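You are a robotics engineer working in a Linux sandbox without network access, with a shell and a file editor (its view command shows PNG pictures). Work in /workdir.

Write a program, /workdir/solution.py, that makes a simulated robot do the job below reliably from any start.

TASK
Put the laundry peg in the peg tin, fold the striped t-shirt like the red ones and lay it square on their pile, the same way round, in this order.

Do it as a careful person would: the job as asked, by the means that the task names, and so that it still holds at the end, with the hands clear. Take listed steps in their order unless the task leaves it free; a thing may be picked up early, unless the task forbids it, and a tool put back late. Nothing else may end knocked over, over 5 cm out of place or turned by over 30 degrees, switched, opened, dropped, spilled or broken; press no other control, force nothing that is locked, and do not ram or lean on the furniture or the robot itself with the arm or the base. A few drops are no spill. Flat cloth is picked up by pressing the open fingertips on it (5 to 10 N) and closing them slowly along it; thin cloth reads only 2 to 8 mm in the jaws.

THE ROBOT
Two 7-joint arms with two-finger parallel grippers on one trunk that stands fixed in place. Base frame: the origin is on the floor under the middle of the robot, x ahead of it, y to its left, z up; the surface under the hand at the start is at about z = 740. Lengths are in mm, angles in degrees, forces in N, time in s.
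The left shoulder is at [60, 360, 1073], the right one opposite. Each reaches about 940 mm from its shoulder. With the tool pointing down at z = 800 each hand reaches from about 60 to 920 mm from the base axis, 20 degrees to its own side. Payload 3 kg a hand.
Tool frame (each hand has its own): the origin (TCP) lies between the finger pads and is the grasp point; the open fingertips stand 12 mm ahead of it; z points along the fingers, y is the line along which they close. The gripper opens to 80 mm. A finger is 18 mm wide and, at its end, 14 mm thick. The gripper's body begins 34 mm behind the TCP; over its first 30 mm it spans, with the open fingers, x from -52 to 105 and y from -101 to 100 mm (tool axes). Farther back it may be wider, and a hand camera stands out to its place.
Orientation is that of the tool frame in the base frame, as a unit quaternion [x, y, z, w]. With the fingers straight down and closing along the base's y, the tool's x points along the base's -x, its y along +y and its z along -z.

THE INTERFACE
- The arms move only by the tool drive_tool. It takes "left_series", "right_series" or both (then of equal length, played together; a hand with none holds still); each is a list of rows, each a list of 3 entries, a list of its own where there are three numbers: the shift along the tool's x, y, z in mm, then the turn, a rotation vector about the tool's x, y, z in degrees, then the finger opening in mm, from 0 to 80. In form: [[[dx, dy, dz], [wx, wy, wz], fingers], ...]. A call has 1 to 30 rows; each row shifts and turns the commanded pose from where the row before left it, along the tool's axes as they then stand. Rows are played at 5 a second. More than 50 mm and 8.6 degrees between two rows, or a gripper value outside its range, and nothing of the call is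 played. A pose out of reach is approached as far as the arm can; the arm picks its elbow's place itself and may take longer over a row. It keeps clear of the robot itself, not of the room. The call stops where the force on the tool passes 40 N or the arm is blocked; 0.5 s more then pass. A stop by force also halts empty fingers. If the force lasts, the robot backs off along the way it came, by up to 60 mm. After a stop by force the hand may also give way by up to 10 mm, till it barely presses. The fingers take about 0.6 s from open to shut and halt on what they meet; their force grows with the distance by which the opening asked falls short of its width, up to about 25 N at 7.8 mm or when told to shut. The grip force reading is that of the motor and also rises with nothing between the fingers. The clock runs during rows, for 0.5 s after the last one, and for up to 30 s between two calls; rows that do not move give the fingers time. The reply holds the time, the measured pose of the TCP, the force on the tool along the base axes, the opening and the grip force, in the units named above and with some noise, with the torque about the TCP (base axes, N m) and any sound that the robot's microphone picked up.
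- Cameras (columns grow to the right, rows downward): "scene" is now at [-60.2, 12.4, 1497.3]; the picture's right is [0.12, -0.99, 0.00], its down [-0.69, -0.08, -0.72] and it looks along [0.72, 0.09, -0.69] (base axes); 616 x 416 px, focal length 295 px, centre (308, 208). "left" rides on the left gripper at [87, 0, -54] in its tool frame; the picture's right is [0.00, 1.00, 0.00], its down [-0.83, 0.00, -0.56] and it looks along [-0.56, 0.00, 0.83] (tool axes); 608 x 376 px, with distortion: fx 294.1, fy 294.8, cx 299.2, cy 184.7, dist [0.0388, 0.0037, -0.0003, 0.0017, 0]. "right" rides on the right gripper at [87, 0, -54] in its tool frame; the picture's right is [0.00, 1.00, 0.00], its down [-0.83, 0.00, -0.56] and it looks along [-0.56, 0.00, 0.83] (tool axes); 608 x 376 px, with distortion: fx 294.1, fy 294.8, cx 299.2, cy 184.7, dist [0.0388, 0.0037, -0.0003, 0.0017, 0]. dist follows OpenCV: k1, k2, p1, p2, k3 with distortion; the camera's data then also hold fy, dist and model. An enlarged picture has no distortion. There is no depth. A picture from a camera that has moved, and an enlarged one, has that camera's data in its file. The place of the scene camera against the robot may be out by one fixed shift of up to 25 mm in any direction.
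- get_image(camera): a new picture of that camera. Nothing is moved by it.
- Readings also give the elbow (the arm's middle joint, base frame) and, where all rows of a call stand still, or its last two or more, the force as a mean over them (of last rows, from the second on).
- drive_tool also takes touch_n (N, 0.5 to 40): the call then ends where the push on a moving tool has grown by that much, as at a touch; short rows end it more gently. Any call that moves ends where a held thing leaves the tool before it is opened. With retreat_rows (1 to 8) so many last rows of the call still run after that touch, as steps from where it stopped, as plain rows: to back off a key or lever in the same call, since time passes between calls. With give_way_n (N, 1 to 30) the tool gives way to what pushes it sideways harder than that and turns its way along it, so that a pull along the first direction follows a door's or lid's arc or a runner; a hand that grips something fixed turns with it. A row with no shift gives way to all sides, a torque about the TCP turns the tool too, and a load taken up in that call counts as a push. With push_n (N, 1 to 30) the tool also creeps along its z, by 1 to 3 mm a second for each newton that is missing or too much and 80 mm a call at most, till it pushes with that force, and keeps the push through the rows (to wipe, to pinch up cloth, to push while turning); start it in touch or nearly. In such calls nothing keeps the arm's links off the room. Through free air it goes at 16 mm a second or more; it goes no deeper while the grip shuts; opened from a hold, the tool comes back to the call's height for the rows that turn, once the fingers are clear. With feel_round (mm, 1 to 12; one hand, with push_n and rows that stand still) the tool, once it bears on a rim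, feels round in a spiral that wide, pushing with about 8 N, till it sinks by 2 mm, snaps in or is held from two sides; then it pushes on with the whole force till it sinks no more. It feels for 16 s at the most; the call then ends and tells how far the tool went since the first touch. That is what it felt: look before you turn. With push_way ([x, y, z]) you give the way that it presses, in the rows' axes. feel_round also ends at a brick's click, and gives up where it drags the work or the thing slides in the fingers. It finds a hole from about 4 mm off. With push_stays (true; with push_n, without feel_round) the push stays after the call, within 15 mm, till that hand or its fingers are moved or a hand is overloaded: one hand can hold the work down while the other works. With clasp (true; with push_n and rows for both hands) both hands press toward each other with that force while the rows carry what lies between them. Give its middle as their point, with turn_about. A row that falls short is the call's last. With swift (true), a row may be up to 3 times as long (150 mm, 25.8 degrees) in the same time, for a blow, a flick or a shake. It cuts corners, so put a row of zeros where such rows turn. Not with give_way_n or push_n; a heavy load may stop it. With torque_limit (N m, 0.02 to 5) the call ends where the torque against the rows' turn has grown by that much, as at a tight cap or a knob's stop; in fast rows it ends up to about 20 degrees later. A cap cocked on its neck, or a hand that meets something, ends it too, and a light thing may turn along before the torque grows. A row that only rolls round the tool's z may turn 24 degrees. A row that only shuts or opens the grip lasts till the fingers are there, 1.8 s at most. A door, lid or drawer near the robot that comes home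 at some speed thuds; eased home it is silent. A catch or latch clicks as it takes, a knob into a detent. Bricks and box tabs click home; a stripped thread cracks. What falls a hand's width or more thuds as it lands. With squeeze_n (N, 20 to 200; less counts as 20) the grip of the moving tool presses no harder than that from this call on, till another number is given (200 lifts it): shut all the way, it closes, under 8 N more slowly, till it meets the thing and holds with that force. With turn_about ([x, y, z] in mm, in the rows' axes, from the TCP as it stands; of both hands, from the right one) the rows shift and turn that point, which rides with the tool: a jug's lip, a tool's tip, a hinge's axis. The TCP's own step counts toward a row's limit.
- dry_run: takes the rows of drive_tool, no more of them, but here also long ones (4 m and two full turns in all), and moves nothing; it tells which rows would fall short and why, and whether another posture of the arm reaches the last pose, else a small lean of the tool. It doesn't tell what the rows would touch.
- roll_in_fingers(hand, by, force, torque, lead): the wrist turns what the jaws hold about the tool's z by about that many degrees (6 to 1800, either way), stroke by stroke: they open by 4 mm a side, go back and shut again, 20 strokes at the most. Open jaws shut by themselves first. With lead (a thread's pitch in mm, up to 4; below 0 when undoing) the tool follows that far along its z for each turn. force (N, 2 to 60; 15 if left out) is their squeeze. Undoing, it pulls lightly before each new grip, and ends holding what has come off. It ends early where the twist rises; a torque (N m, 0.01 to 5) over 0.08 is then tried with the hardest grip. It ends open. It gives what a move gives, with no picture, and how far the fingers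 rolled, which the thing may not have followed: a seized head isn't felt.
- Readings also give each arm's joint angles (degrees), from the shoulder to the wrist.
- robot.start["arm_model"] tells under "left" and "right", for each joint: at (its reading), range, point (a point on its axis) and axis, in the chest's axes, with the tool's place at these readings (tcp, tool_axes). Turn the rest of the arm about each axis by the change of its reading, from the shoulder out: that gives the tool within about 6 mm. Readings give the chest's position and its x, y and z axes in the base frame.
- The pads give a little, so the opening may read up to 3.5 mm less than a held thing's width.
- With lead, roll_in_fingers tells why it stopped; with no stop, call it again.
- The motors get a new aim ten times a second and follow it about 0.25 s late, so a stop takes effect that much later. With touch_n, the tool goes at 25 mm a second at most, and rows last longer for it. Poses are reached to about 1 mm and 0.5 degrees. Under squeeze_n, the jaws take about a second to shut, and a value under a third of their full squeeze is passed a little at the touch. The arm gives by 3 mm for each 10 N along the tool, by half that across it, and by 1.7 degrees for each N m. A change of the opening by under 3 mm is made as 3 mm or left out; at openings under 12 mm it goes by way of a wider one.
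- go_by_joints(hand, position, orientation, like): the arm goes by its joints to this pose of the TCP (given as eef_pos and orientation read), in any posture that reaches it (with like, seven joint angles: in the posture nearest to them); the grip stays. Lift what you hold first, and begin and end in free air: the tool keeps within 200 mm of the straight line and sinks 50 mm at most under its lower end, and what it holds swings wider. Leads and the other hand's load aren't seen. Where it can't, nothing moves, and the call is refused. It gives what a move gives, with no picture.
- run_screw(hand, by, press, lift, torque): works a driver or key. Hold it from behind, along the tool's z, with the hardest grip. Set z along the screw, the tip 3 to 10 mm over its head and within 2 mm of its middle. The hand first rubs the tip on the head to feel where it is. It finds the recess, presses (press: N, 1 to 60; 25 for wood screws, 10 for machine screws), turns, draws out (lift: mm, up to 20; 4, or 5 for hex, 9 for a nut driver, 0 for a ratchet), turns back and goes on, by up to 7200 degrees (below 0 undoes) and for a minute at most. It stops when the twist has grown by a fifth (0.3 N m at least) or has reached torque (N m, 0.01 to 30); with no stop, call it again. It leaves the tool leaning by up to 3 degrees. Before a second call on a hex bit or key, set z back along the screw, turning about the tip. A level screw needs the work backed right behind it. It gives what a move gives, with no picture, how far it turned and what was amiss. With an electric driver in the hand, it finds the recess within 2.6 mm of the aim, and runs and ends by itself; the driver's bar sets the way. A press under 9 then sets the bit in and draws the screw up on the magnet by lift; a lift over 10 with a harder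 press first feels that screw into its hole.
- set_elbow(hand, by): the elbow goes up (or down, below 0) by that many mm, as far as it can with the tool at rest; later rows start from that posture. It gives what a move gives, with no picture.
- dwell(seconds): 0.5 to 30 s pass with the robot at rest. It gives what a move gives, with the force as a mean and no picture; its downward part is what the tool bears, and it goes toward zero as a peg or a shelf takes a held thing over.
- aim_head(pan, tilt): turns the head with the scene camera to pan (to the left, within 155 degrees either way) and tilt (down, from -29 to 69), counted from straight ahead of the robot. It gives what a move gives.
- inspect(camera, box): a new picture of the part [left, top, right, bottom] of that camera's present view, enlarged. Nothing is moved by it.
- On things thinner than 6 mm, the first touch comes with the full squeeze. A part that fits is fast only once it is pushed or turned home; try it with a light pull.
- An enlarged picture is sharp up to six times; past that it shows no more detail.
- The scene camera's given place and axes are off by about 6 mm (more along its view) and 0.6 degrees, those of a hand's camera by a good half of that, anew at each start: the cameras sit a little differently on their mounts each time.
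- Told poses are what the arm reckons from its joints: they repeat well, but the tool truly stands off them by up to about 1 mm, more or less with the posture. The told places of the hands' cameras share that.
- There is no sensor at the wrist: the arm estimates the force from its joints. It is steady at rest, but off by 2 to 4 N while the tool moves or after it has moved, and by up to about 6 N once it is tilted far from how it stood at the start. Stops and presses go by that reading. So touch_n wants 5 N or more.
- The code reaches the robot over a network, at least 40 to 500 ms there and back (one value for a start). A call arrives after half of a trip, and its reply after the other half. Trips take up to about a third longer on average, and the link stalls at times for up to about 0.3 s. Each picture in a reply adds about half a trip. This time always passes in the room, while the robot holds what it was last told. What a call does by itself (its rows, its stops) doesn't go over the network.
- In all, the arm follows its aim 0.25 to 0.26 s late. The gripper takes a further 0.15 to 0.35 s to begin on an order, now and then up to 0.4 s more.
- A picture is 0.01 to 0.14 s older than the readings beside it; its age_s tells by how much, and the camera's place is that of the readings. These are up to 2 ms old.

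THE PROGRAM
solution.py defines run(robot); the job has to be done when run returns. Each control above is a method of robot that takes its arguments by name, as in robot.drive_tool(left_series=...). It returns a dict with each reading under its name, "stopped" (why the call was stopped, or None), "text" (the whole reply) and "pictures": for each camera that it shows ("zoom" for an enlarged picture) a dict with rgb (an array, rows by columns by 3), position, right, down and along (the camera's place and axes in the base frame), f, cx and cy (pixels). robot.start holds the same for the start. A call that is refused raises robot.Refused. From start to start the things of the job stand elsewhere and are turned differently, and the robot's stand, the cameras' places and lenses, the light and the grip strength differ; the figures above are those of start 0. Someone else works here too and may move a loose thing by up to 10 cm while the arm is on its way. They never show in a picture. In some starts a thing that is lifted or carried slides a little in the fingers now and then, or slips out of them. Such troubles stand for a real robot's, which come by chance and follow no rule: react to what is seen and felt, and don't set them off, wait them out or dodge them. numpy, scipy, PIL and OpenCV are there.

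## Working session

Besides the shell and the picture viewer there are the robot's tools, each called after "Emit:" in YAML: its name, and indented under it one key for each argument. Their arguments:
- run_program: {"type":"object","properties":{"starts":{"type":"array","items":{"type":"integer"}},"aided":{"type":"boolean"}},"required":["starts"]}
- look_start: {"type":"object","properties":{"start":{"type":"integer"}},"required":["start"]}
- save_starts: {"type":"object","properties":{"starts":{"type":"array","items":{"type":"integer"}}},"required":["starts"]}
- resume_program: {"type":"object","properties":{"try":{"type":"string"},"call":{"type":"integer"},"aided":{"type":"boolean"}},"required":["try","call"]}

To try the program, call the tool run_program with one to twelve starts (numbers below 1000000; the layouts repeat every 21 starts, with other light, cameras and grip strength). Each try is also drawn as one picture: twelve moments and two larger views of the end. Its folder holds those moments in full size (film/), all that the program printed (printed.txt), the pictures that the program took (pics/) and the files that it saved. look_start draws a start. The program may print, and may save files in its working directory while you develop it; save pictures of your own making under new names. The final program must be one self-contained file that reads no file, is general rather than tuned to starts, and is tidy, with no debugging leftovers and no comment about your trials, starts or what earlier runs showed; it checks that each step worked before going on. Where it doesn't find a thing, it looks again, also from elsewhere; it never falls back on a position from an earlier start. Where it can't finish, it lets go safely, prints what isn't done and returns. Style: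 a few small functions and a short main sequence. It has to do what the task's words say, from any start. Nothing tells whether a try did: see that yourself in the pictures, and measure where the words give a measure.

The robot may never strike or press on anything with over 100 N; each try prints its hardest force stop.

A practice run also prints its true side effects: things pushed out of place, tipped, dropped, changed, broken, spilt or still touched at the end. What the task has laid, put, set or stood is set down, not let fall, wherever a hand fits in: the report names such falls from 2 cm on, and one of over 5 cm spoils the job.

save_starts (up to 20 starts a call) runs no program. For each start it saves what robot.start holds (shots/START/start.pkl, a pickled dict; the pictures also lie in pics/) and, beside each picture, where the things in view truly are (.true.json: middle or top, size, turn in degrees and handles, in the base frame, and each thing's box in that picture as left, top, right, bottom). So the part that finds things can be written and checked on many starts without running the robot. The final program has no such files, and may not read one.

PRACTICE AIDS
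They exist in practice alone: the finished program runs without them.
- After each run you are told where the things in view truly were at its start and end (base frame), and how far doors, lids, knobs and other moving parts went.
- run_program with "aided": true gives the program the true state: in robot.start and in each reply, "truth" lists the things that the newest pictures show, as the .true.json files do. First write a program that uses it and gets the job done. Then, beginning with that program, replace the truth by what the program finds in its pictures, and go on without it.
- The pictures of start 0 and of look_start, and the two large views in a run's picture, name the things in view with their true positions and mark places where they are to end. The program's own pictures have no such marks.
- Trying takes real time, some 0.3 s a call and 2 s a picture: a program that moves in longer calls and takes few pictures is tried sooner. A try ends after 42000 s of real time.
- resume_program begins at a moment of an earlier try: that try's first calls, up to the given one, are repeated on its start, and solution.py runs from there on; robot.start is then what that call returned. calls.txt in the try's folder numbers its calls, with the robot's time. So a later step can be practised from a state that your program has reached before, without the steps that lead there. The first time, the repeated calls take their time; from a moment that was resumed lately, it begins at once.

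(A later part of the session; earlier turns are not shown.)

View /workdir/pics/m.png

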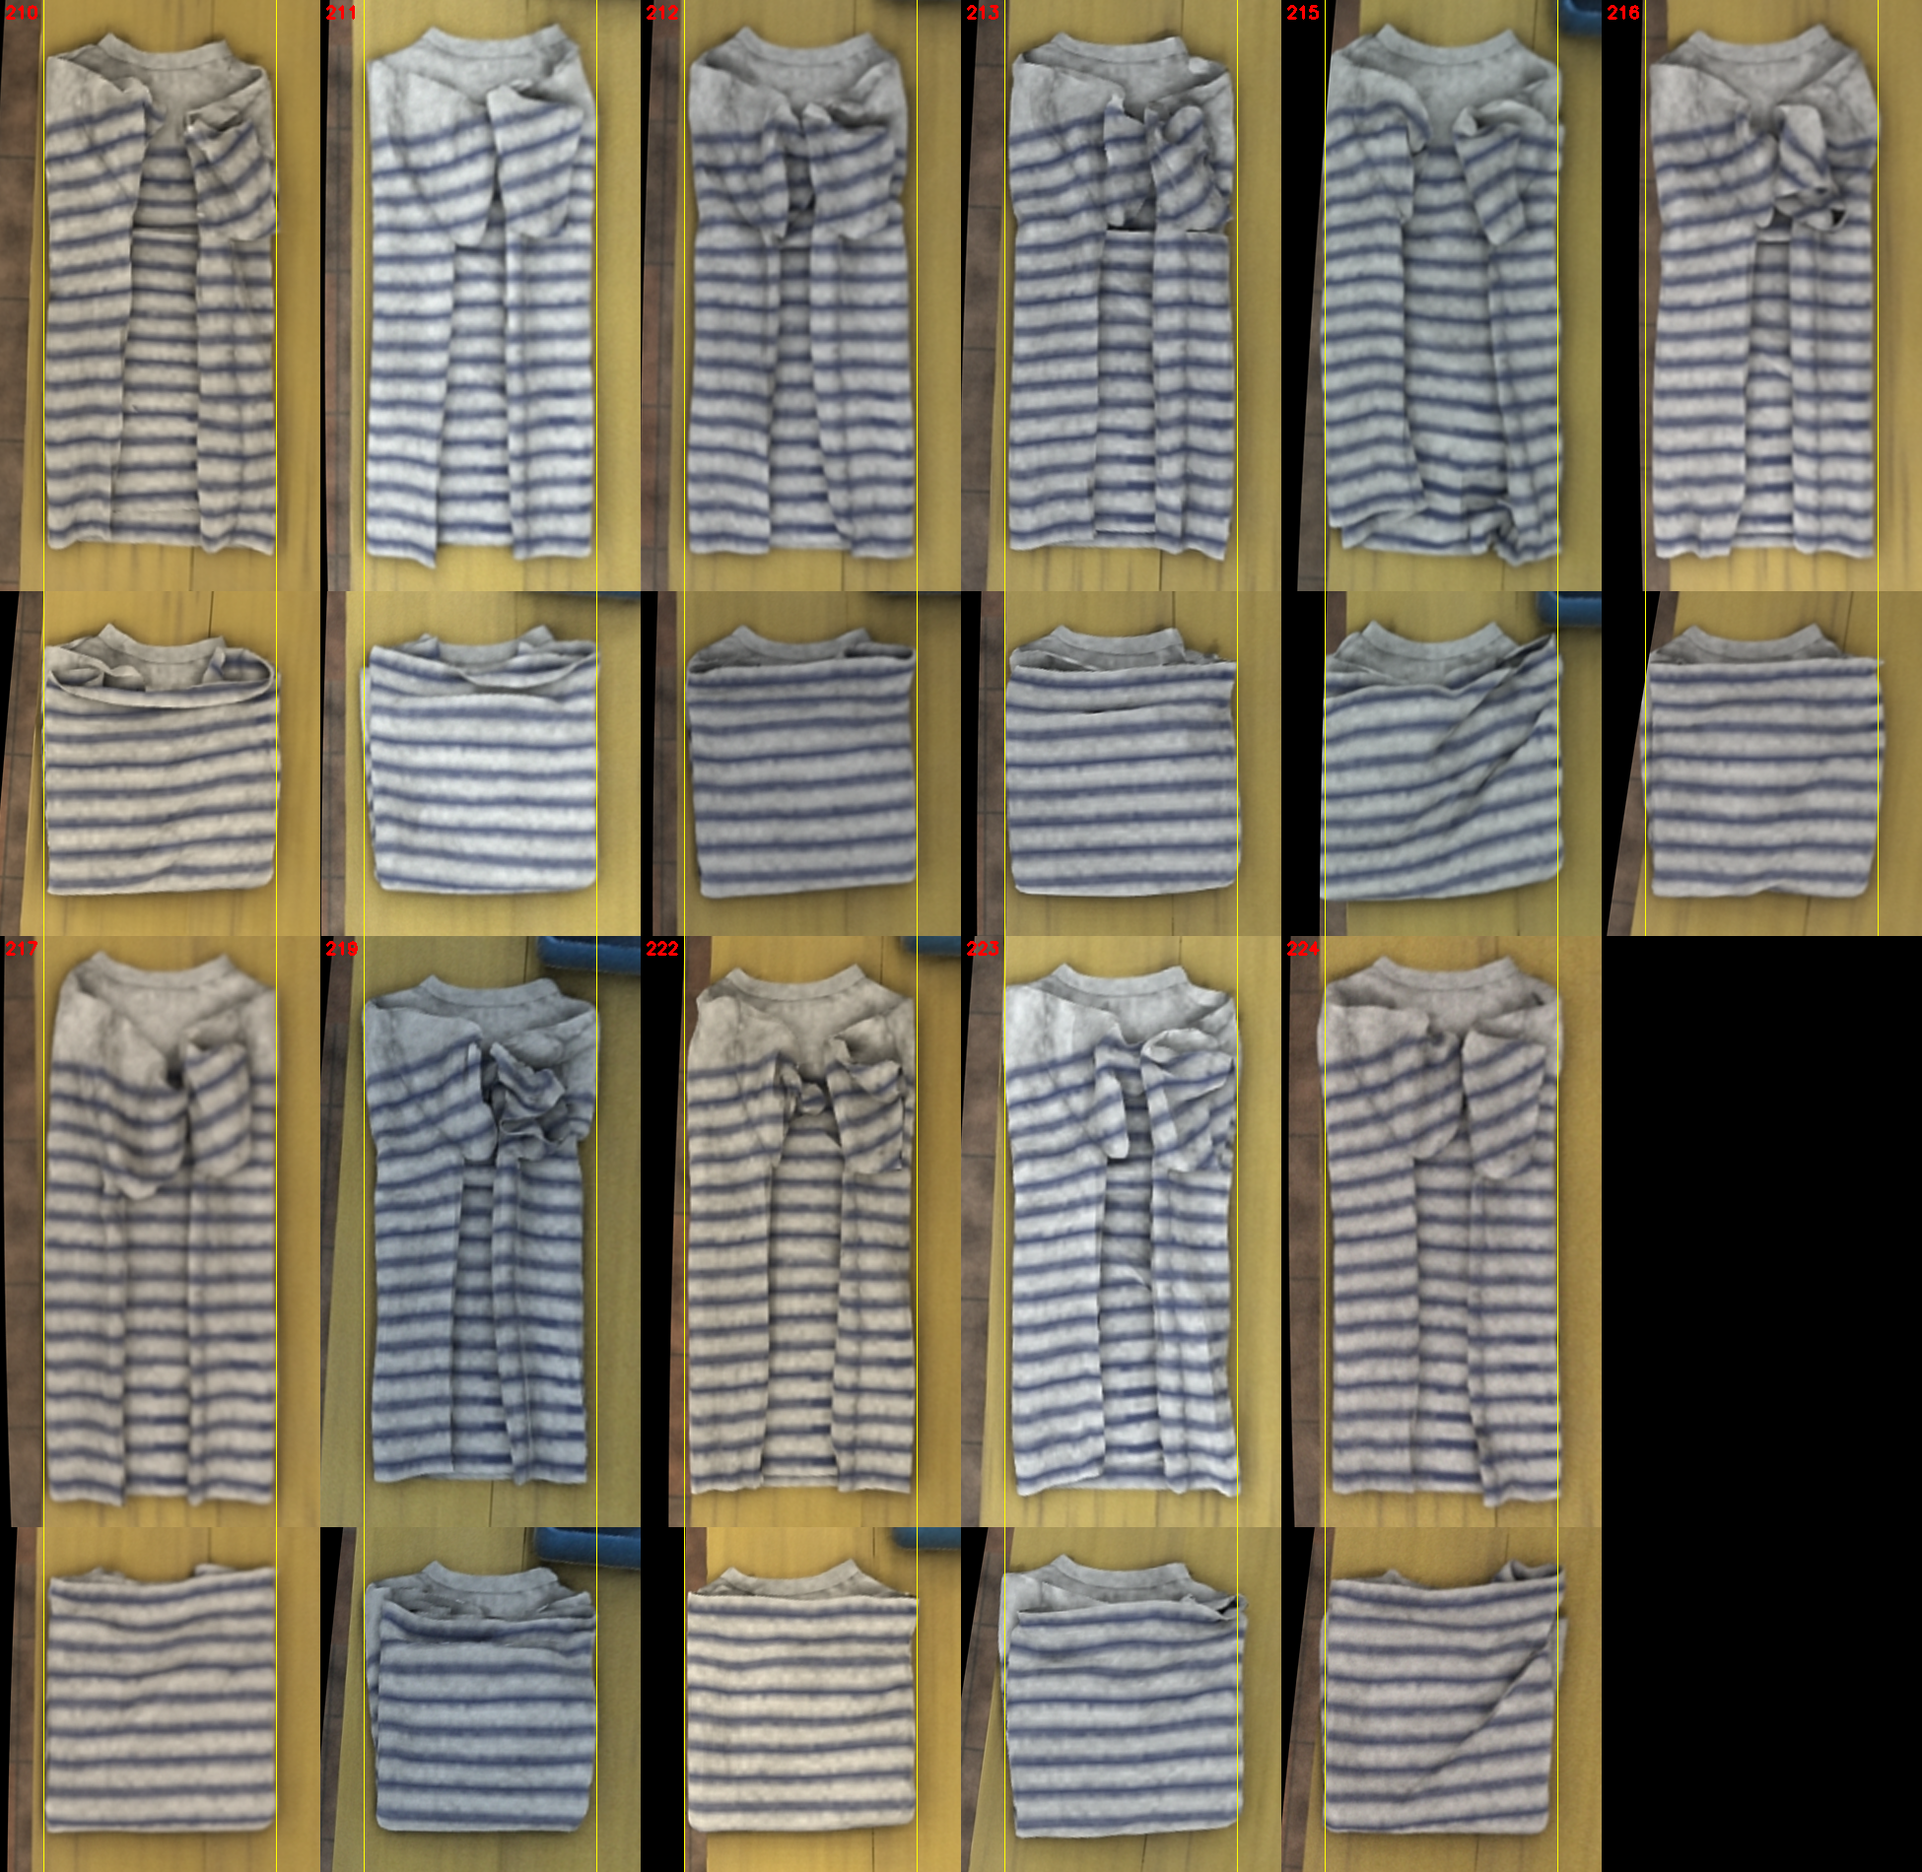

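```bash
cd /workdir; ls runs/034_start{88,92,97,89,86}/*peek* | head -40; for n in 88 92 97 86 89; do echo == $n; awk '/> lay_on_pile/,/> push_pile_home/' runs/034_start$n/log.txt | grep -E "truth|^ *#.*(push_n)|carry_to_pile|< find_pile|tuck_in" | sed -e 's/ q\[[^]]*\]//g; s/{.*//' | cut -c1-215 | head -24; done; grep -h -A12 "> carry_to_pile" runs/038_start224/log.txt | sed -e 's/ q\[[^]]*\]//g' | cut -c1-170; for d in runs/038_*; do echo $d $(grep -A3 "> carry_to_pile" $d/log.txt | grep -m1 "#" | cut -c1-30); done
```

```text
runs/034_start86/v59z_peek269.png
runs/034_start86/v63z_peek290.png
runs/034_start86/v63z_peek292.png
runs/034_start88/v24z_peek109.png
runs/034_start88/v28z_peek130.png
runs/034_start88/v28z_peek132.png
runs/034_start89/v49z_peek225.png
runs/034_start89/v53z_peek245.png
runs/034_start89/v53z_peek247.png
runs/034_start92/v33z_peek160.png
runs/034_start92/v37z_peek180.png
runs/034_start92/v37z_peek182.png
runs/034_start97/v45z_peek211.png
runs/034_start97/v49z_peek232.png
runs/034_start97/v49z_peek234.png
== 88
    truth (622.00,64.00,754.00) ((652.00,156.00,747.00),(595.00,149.00,768.00),(579.00,108.00,749.00),(652.00,117.00,756.00)) neck (628.00,174.00,742.00) open 0.26 top 783.00 
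      truth (622.00,64.00,754.00) ((652.00,156.00,747.00),(595.00,149.00,768.00),(579.00,108.00,749.00),(652.00,117.00,756.00)) neck (628.00,174.00,742.00) open 0.26 top 783.00 
  < find_pile ([682.7, -458.8],229.00,189.00,10.20)
      #117 t214.7 r4708 push_n R[683,-460,789] F[1,2,3] w80.0 g0 
      #118 t216.3 r4716 push_n R[683,-460,788] F[0,2,8] w80.0 g0 
      #119 t217.4 r4723 push_n R[683,-460,787] F[-3,4,15] w80.0 g0 
      #120 t221.4 r4747 push_n R[640,-244,787] F[2,-7,16] w79.4 g0 
        truth (622.00,64.00,754.00) ((652.00,156.00,747.00),(595.00,149.00,768.00),(579.00,108.00,749.00),(652.00,117.00,756.00)) neck (628.00,174.00,742.00) open 0.26 top 783.00 
    < find_pile ([636.6, -241.5],229.00,189.00,9.46)
    truth (622.00,64.00,754.00) ((652.00,156.00,747.00),(595.00,149.00,768.00),(579.00,108.00,749.00),(652.00,117.00,756.00)) neck (628.00,174.00,742.00) open 0.26 top 783.00 
  > carry_to_pile . . [..]
    > pinch_right_end . . [..] ([620.3, 63.4],208.57,180.31,92.25) left <function carry_to_pile.<locals>.<lambda> at 0x7fb655303c40> 26 19
      #129 t236.4 r4951 push_n L[701,-11,762] F[0,0,6] w2.8 g41 R[557,-18,761] F[0,-2,4] w5.5 g41 
      truth (773.00,-218.00,889.00) ((740.00,-135.00,801.00),(765.00,-266.00,813.00),(792.00,-245.00,832.00),(747.00,-157.00,802.00)) neck (804.00,-223.00,768.00) open 0.11 top 1004.00 
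      truth (642.00,-240.00,795.00) ((699.00,-125.00,788.00),(706.00,-274.00,783.00),(703.00,-254.00,795.00),(707.00,-160.00,783.00)) neck (764.00,-234.00,774.00) open 0.30 top 820.00 
      truth (640.00,-241.00,795.00) ((699.00,-126.00,788.00),(702.00,-277.00,783.00),(700.00,-257.00,795.00),(706.00,-161.00,783.00)) neck (763.00,-238.00,777.00) open 0.31 top 820.00 
  > tuck_in . Lie([636.6, -241.5],9.5) -1 44.59 108.17 89.76
      truth (640.00,-243.00,795.00) ((703.00,-144.00,791.00),(702.00,-277.00,783.00),(700.00,-258.00,794.00),(709.00,-166.00,787.00)) neck (764.00,-241.00,776.00) open 0.30 top 825.00 
  > tuck_in . Lie([636.6, -241.5],9.5) 1 50.28 111.46 97.32
      truth (639.00,-241.00,795.00) ((697.00,-138.00,791.00),(701.00,-267.00,783.00),(699.00,-252.00,793.00),(704.00,-161.00,786.00)) neck (762.00,-233.00,777.00) open 0.30 top 825.00 
  > tuck_in . Lie([636.6, -241.5],9.5) -1 -4.70 99.30 90.42
      truth (639.00,-241.00,795.00) ((693.00,-137.00,788.00),(701.00,-267.00,783.00),(699.00,-252.00,793.00),(703.00,-161.00,786.00)) neck (763.00,-233.00,777.00) open 0.30 top 826.00 
  > tuck_in . Lie([636.6, -241.5],9.5) -1 42.71 96.67 86.50
      truth (639.00,-242.00,796.00) ((697.00,-152.00,788.00),(701.00,-268.00,783.00),(699.00,-252.00,793.00),(704.00,-163.00,792.00)) neck (763.00,-234.00,776.00) open 0.29 top 827.00 
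== 92
    truth (606.00,-26.00,757.00) ((605.00,28.00,783.00),(563.00,17.00,763.00),(630.00,48.00,746.00),(629.00,26.00,768.00)) neck (599.00,94.00,742.00) open 0.25 top 790.00 
      truth (606.00,-26.00,757.00) ((605.00,28.00,783.00),(563.00,17.00,763.00),(630.00,48.00,746.00),(629.00,26.00,768.00)) neck (599.00,94.00,742.00) open 0.25 top 790.00 
  < find_pile ([770.0, -605.5],229.00,189.00,33.02)
      #168 t371.1 r9060 push_n R[770,-606,789] F[-2,0,6] w79.8 g0 
      #169 t372.5 r9068 push_n R[770,-606,787] F[-1,0,13] w80.0 g0 
      #170 t378.0 r9107 push_n R[645,-307,787] F[2,-9,16] w78.9 g0 
        truth (606.00,-26.00,757.00) ((605.00,28.00,783.00),(563.00,17.00,763.00),(630.00,48.00,746.00),(629.00,26.00,768.00)) neck (599.00,94.00,742.00) open 0.25 top 790.00 
    < find_pile ([648.0, -311.9],229.00,189.00,9.66)
    truth (606.00,-26.00,757.00) ((605.00,28.00,783.00),(563.00,17.00,763.00),(630.00,48.00,746.00),(629.00,26.00,768.00)) neck (599.00,94.00,742.00) open 0.25 top 790.00 
  > carry_to_pile . . [..]
    > pinch_right_end . . [..] ([597.8, -20.0],216.29,163.63,94.67) left <function carry_to_pile.<locals>.<lambda> at 0x7f7c2f465da0> 26 19
      #179 t396.8 r9260 push_n L[682,-95,760] F[0,-1,3] w3.0 g32 R[535,-109,760] F[1,-1,2] w3.5 g32 
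      truth (784.00,-272.00,900.00) ((743.00,-241.00,853.00),(774.00,-337.00,857.00),(800.00,-234.00,815.00),(751.00,-219.00,840.00)) neck (799.00,-248.00,765.00) open 0.09 top 1018.00 
      truth (656.00,-300.00,797.00) ((678.00,-233.00,787.00),(683.00,-357.00,794.00),(747.00,-267.00,801.00),(710.00,-229.00,783.00)) neck (773.00,-281.00,769.00) open 0.28 top 829.00 
      truth (652.00,-300.00,796.00) ((674.00,-233.00,787.00),(681.00,-357.00,792.00),(742.00,-266.00,801.00),(709.00,-229.00,783.00)) neck (770.00,-278.00,769.00) open 0.29 top 828.00 
  > tuck_in . Lie([648.0, -311.9],9.7) -1 47.45 99.80 86.50
      truth (653.00,-301.00,796.00) ((673.00,-238.00,785.00),(681.00,-357.00,792.00),(744.00,-267.00,800.00),(708.00,-235.00,783.00)) neck (771.00,-280.00,768.00) open 0.29 top 830.00 
  > tuck_in . Lie([648.0, -311.9],9.7) 1 -2.60 98.67 86.50
      truth (653.00,-301.00,797.00) ((673.00,-238.00,785.00),(680.00,-352.00,789.00),(744.00,-267.00,800.00),(708.00,-235.00,783.00)) neck (771.00,-280.00,768.00) open 0.28 top 830.00 
== 97
    truth (625.00,73.00,756.00) ((677.00,157.00,756.00),(578.00,147.00,755.00),(639.00,131.00,745.00),(647.00,104.00,763.00)) neck (620.00,189.00,742.00) open 0.26 top 786.00 
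      truth (625.00,73.00,756.00) ((677.00,157.00,756.00),(578.00,147.00,755.00),(639.00,131.00,745.00),(647.00,104.00,763.00)) neck (620.00,189.00,742.00) open 0.26 top 786.00 
  < find_pile ([808.5, -457.8],229.00,189.00,10.30)
      #219 t506.1 r10889 push_n R[810,-459,789] F[-4,0,7] w79.8 g0 
      #220 t507.4 r10897 push_n R[810,-459,787] F[-7,1,13] w80.1 g0 
      #221 t512.2 r10926 push_n R[646,-242,787] F[4,-6,15] w79.2 g0 
        truth (625.00,73.00,756.00) ((677.00,157.00,756.00),(578.00,147.00,755.00),(639.00,131.00,745.00),(647.00,104.00,763.00)) neck (620.00,189.00,742.00) open 0.26 top 786.00 
    < find_pile ([645.9, -241.4],229.00,189.00,10.62)
    truth (625.00,73.00,756.00) ((677.00,157.00,756.00),(578.00,147.00,755.00),(639.00,131.00,745.00),(647.00,104.00,763.00)) neck (620.00,189.00,742.00) open 0.26 top 786.00 
  > carry_to_pile . . [..]
    > pinch_right_end . . [..] ([624.6, 83.7],218.00,180.00,90.00) left <function carry_to_pile.<locals>.<lambda> at 0x7fa67d6e3d80> 26 19
      #231 t536.6 r11109 push_n L[700,2,760] F[0,0,6] w6.9 g29 R[555,2,761] F[-2,-1,3] w6.0 g29 
      truth (784.00,-218.00,906.00) ((763.00,-164.00,830.00),(780.00,-281.00,842.00),(792.00,-199.00,833.00),(763.00,-197.00,871.00)) neck (808.00,-217.00,773.00) open 0.09 top 1018.00 
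      truth (640.00,-243.00,797.00) ((685.00,-165.00,789.00),(708.00,-289.00,791.00),(705.00,-214.00,808.00),(669.00,-208.00,796.00)) neck (767.00,-218.00,779.00) open 0.28 top 819.00 
      truth (637.00,-245.00,797.00) ((684.00,-167.00,789.00),(704.00,-293.00,792.00),(706.00,-219.00,806.00),(669.00,-209.00,795.00)) neck (766.00,-225.00,782.00) open 0.29 top 821.00 
== 86
    truth (641.00,70.00,756.00) ((676.00,144.00,769.00),(592.00,118.00,759.00),(635.00,143.00,745.00),(662.00,121.00,764.00)) neck (633.00,187.00,742.00) open 0.26 top 784.00 
      truth (641.00,70.00,756.00) ((676.00,144.00,769.00),(592.00,118.00,759.00),(635.00,143.00,745.00),(662.00,121.00,764.00)) neck (633.00,187.00,742.00) open 0.26 top 784.00 
  < find_pile ([771.0, -420.0],229.00,189.00,16.93)
      #277 t602.4 r13734 push_n R[771,-420,790] F[-3,2,6] w79.5 g0 
      #278 t603.6 r13741 push_n R[771,-420,788] F[-7,1,15] w79.5 g0 
      #279 t607.5 r13763 push_n R[644,-243,788] F[2,-4,16] w79.2 g0 
        truth (641.00,70.00,756.00) ((676.00,144.00,769.00),(592.00,118.00,759.00),(635.00,143.00,745.00),(662.00,121.00,764.00)) neck (633.00,187.00,742.00) open 0.26 top 784.00 
    < find_pile ([642.7, -242.5],229.00,189.00,9.66)
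    truth (641.00,70.00,756.00) ((676.00,144.00,769.00),(592.00,118.00,759.00),(635.00,143.00,745.00),(662.00,121.00,764.00)) neck (633.00,187.00,742.00) open 0.26 top 784.00 
  > carry_to_pile . . [..]
    > pinch_right_end . . [..] ([639.3, 75.4],215.26,183.75,97.43) left <function carry_to_pile.<locals>.<lambda> at 0x7f8413065b20> 26 19
      #289 t630.1 r13890 push_n L[728,7,756] F[-2,-2,5] w1.5 g38 R[582,-13,760] F[-2,0,7] w3.3 g40 
      truth (779.00,-223.00,886.00) ((754.00,-105.00,835.00),(755.00,-294.00,856.00),(799.00,-229.00,798.00),(756.00,-142.00,799.00)) neck (769.00,-238.00,764.00) open 0.12 top 1012.00 
      truth (661.00,-244.00,796.00) ((675.00,-118.00,755.00),(664.00,-288.00,796.00),(745.00,-241.00,798.00),(741.00,-132.00,771.00)) neck (782.00,-267.00,768.00) open 0.33 top 829.00 
      truth (661.00,-244.00,796.00) ((673.00,-120.00,752.00),(664.00,-288.00,796.00),(745.00,-241.00,797.00),(739.00,-132.00,767.00)) neck (782.00,-266.00,767.00) open 0.33 top 828.00 
  > tuck_in . Lie([642.7, -242.5],9.7) 1 59.56 117.29 98.12
      truth (661.00,-242.00,796.00) ((673.00,-120.00,752.00),(664.00,-287.00,796.00),(744.00,-238.00,796.00),(739.00,-131.00,767.00)) neck (789.00,-260.00,772.00) open 0.32 top 829.00 
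  > tuck_in . Lie([642.7, -242.5],9.7) -1 25.11 114.36 97.32
      truth (661.00,-245.00,796.00) ((674.00,-127.00,753.00),(665.00,-289.00,796.00),(745.00,-241.00,796.00),(736.00,-133.00,764.00)) neck (789.00,-263.00,772.00) open 0.32 top 829.00 
  > tuck_in . Lie([642.7, -242.5],9.7) -1 26.75 107.39 94.18
      truth (661.00,-247.00,796.00) ((674.00,-129.00,754.00),(665.00,-291.00,796.00),(745.00,-243.00,796.00),(736.00,-135.00,764.00)) neck (789.00,-266.00,771.00) open 0.31 top 829.00 
  > tuck_in . Lie([642.7, -242.5],9.7) 1 49.24 109.32 96.44
      truth (661.00,-245.00,796.00) ((674.00,-129.00,754.00),(663.00,-288.00,796.00),(745.00,-241.00,796.00),(736.00,-135.00,764.00)) neck (790.00,-263.00,772.00) open 0.31 top 830.00 
  > tuck_in . Lie([642.7, -242.5],9.7) -1 25.87 105.42 92.21
== 89
    truth (635.00,17.00,754.00) ((679.00,116.00,754.00),(586.00,81.00,758.00),(649.00,44.00,744.00),(704.00,53.00,749.00)) neck (617.00,135.00,742.00) open 0.26 top 783.00 
      truth (635.00,17.00,754.00) ((679.00,116.00,754.00),(586.00,81.00,758.00),(649.00,44.00,744.00),(704.00,53.00,749.00)) neck (617.00,135.00,742.00) open 0.26 top 783.00 
  < find_pile ([784.3, -538.7],229.00,189.00,9.87)
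      #233 t505.7 r11481 push_n R[785,-538,788] F[-5,1,7] w79.8 g0 
      #234 t506.8 r11487 push_n R[784,-538,787] F[-8,1,14] w79.8 g0 
      #235 t511.8 r11513 push_n R[652,-265,787] F[4,-5,15] w79.8 g0 
        truth (635.00,17.00,754.00) ((679.00,116.00,754.00),(586.00,81.00,758.00),(649.00,44.00,744.00),(704.00,53.00,749.00)) neck (617.00,135.00,742.00) open 0.26 top 783.00 
    < find_pile ([652.4, -266.0],229.00,189.00,10.54)
    truth (635.00,17.00,754.00) ((679.00,116.00,754.00),(586.00,81.00,758.00),(649.00,44.00,744.00),(704.00,53.00,749.00)) neck (617.00,135.00,742.00) open 0.26 top 783.00 
  > carry_to_pile . . [..]
    > pinch_right_end . . [..] ([637.6, 26.2],214.39,172.25,98.13) left <function carry_to_pile.<locals>.<lambda> at 0x7f1f5d29bc40> 26 19
      #244 t528.6 r11660 push_n L[722,-47,758] F[0,-3,3] w2.9 g38 R[577,-60,760] F[-2,-1,5] w5.5 g38 
      truth (793.00,-243.00,901.00) ((775.00,-156.00,822.00),(781.00,-308.00,838.00),(812.00,-227.00,843.00),(797.00,-153.00,848.00)) neck (826.00,-244.00,770.00) open 0.10 top 1013.00 
      truth (656.00,-277.00,797.00) ((704.00,-175.00,792.00),(711.00,-338.00,789.00),(723.00,-258.00,810.00),(708.00,-171.00,806.00)) neck (788.00,-270.00,778.00) open 0.29 top 824.00 
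      truth (653.00,-279.00,797.00) ((703.00,-176.00,792.00),(706.00,-340.00,789.00),(720.00,-262.00,810.00),(707.00,-173.00,806.00)) neck (783.00,-278.00,775.00) open 0.29 top 823.00 
  > tuck_in . Lie([652.4, -266.0],10.5) 1 35.23 117.29 101.56
      truth (652.00,-277.00,797.00) ((701.00,-173.00,792.00),(706.00,-331.00,790.00),(720.00,-258.00,810.00),(705.00,-170.00,806.00)) neck (782.00,-273.00,775.00) open 0.29 top 823.00 
  > tuck_in . Lie([652.4, -266.0],10.5) 1 36.97 110.52 99.59
      truth (652.00,-276.00,797.00) ((700.00,-172.00,792.00),(706.00,-330.00,790.00),(720.00,-256.00,810.00),(704.00,-168.00,806.00)) neck (781.00,-271.00,775.00) open 0.29 top 823.00 
  > tuck_in . Lie([652.4, -266.0],10.5) -1 56.34 96.90 86.50
      truth (652.00,-276.00,797.00) ((703.00,-175.00,796.00),(706.00,-330.00,790.00),(720.00,-257.00,810.00),(704.00,-170.00,805.00)) neck (781.00,-271.00,774.00) open 0.29 top 825.00 
  > tuck_in . Lie([652.4, -266.0],10.5) 1 27.43 108.19 99.68
      truth (652.00,-276.00,797.00) ((703.00,-175.00,796.00),(705.00,-329.00,790.00),(720.00,-257.00,810.00),(704.00,-170.00,805.00)) neck (781.00,-271.00,774.00) open 0.29 top 825.00 
    truth (652.00,-276.00,797.00) ((703.00,-175.00,796.00),(705.00,-329.00,790.00),(720.00,-257.00,810.00),(704.00,-170.00,805.00)) neck (781.00,-271.00,774.00) open 0.29 top 825.00 
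  > carry_to_pile . . [..]
    < outline_of ([610.4, 79.4],205.56,188.11,95.83)
    > pinch_right_end . . [..] ([610.4, 79.4],205.56,188.11,95.83) left <function carry_to_pile.<locals>.<lambda> at 0x7f7a6dd03c40> 26 19
      #114 t215.2 r3854 swift L[380,522,1102] F[1,0,-1] w80.2 g0 R[380,-519,1101] F[-1,1,1] w79.8 g0 
      #115 t216.9 r3858 hand position orientation like 
      #116 t220.7 r3870 swift L[688,117,882] F[0,0,-2] w80.2 g0 R[542,-156,882] F[-3,4,2] w79.8 g0 
      #117 t222.7 r3894 squeeze_n swift L[690,-11,771] F[0,0,0] w41.0 g0 R[541,-27,771] F[-5,2,2] w40.7 g0 
      #118 t226.0 r4030 push_n L[688,8,762] F[0,-2,6] w5.3 g26 R[542,-7,763] F[-4,3,3] w6.1 g26 
    < pinch_right_end {l:[688.3, 8.7],r:[539.1, -6.4]}
    #119 t231.4 r4227 L[744,-141,997] F[1,0,0] w4.2 g26 R[777,-287,1000] F[-5,1,2] w5.7 g26 
    #120 t235.0 r4373 L[532,-180,812] F[1,0,1] w4.2 g26 R[565,-328,812] F[-1,1,2] w5.7 g26 
    #121 t237.3 r4432 L[502,-185,924] F[1,0,0] w26.2 g0 R[534,-332,924] F[-3,1,1] w25.8 g0 
    #122 t238.7 r4435 swift L[502,-55,983] F[1,0,0] w26.2 g0 R[534,-462,984] F[-2,0,1] w25.8 g0 
runs/038_start210 #205 t498.0 r8657 swift
runs/038_start211 #214 t465.7 r8519 swift
runs/038_start212 #122 t236.6 r3774 swift
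runs/038_start213 #120 t280.9 r4966 swift
runs/038_start215 #269 t563.5 r10070 swift
runs/038_start216 #141 t343.2 r6058 swift
runs/038_start217 #223 t504.3 r9073 swift
runs/038_start219 #116 t225.7 r3729 swift
runs/038_start220
runs/038_start222 #134 t258.1 r3758 swift
runs/038_start223 #130 t254.2 r3793 swift
runs/038_start224 #114 t215.2 r3854 swift
```

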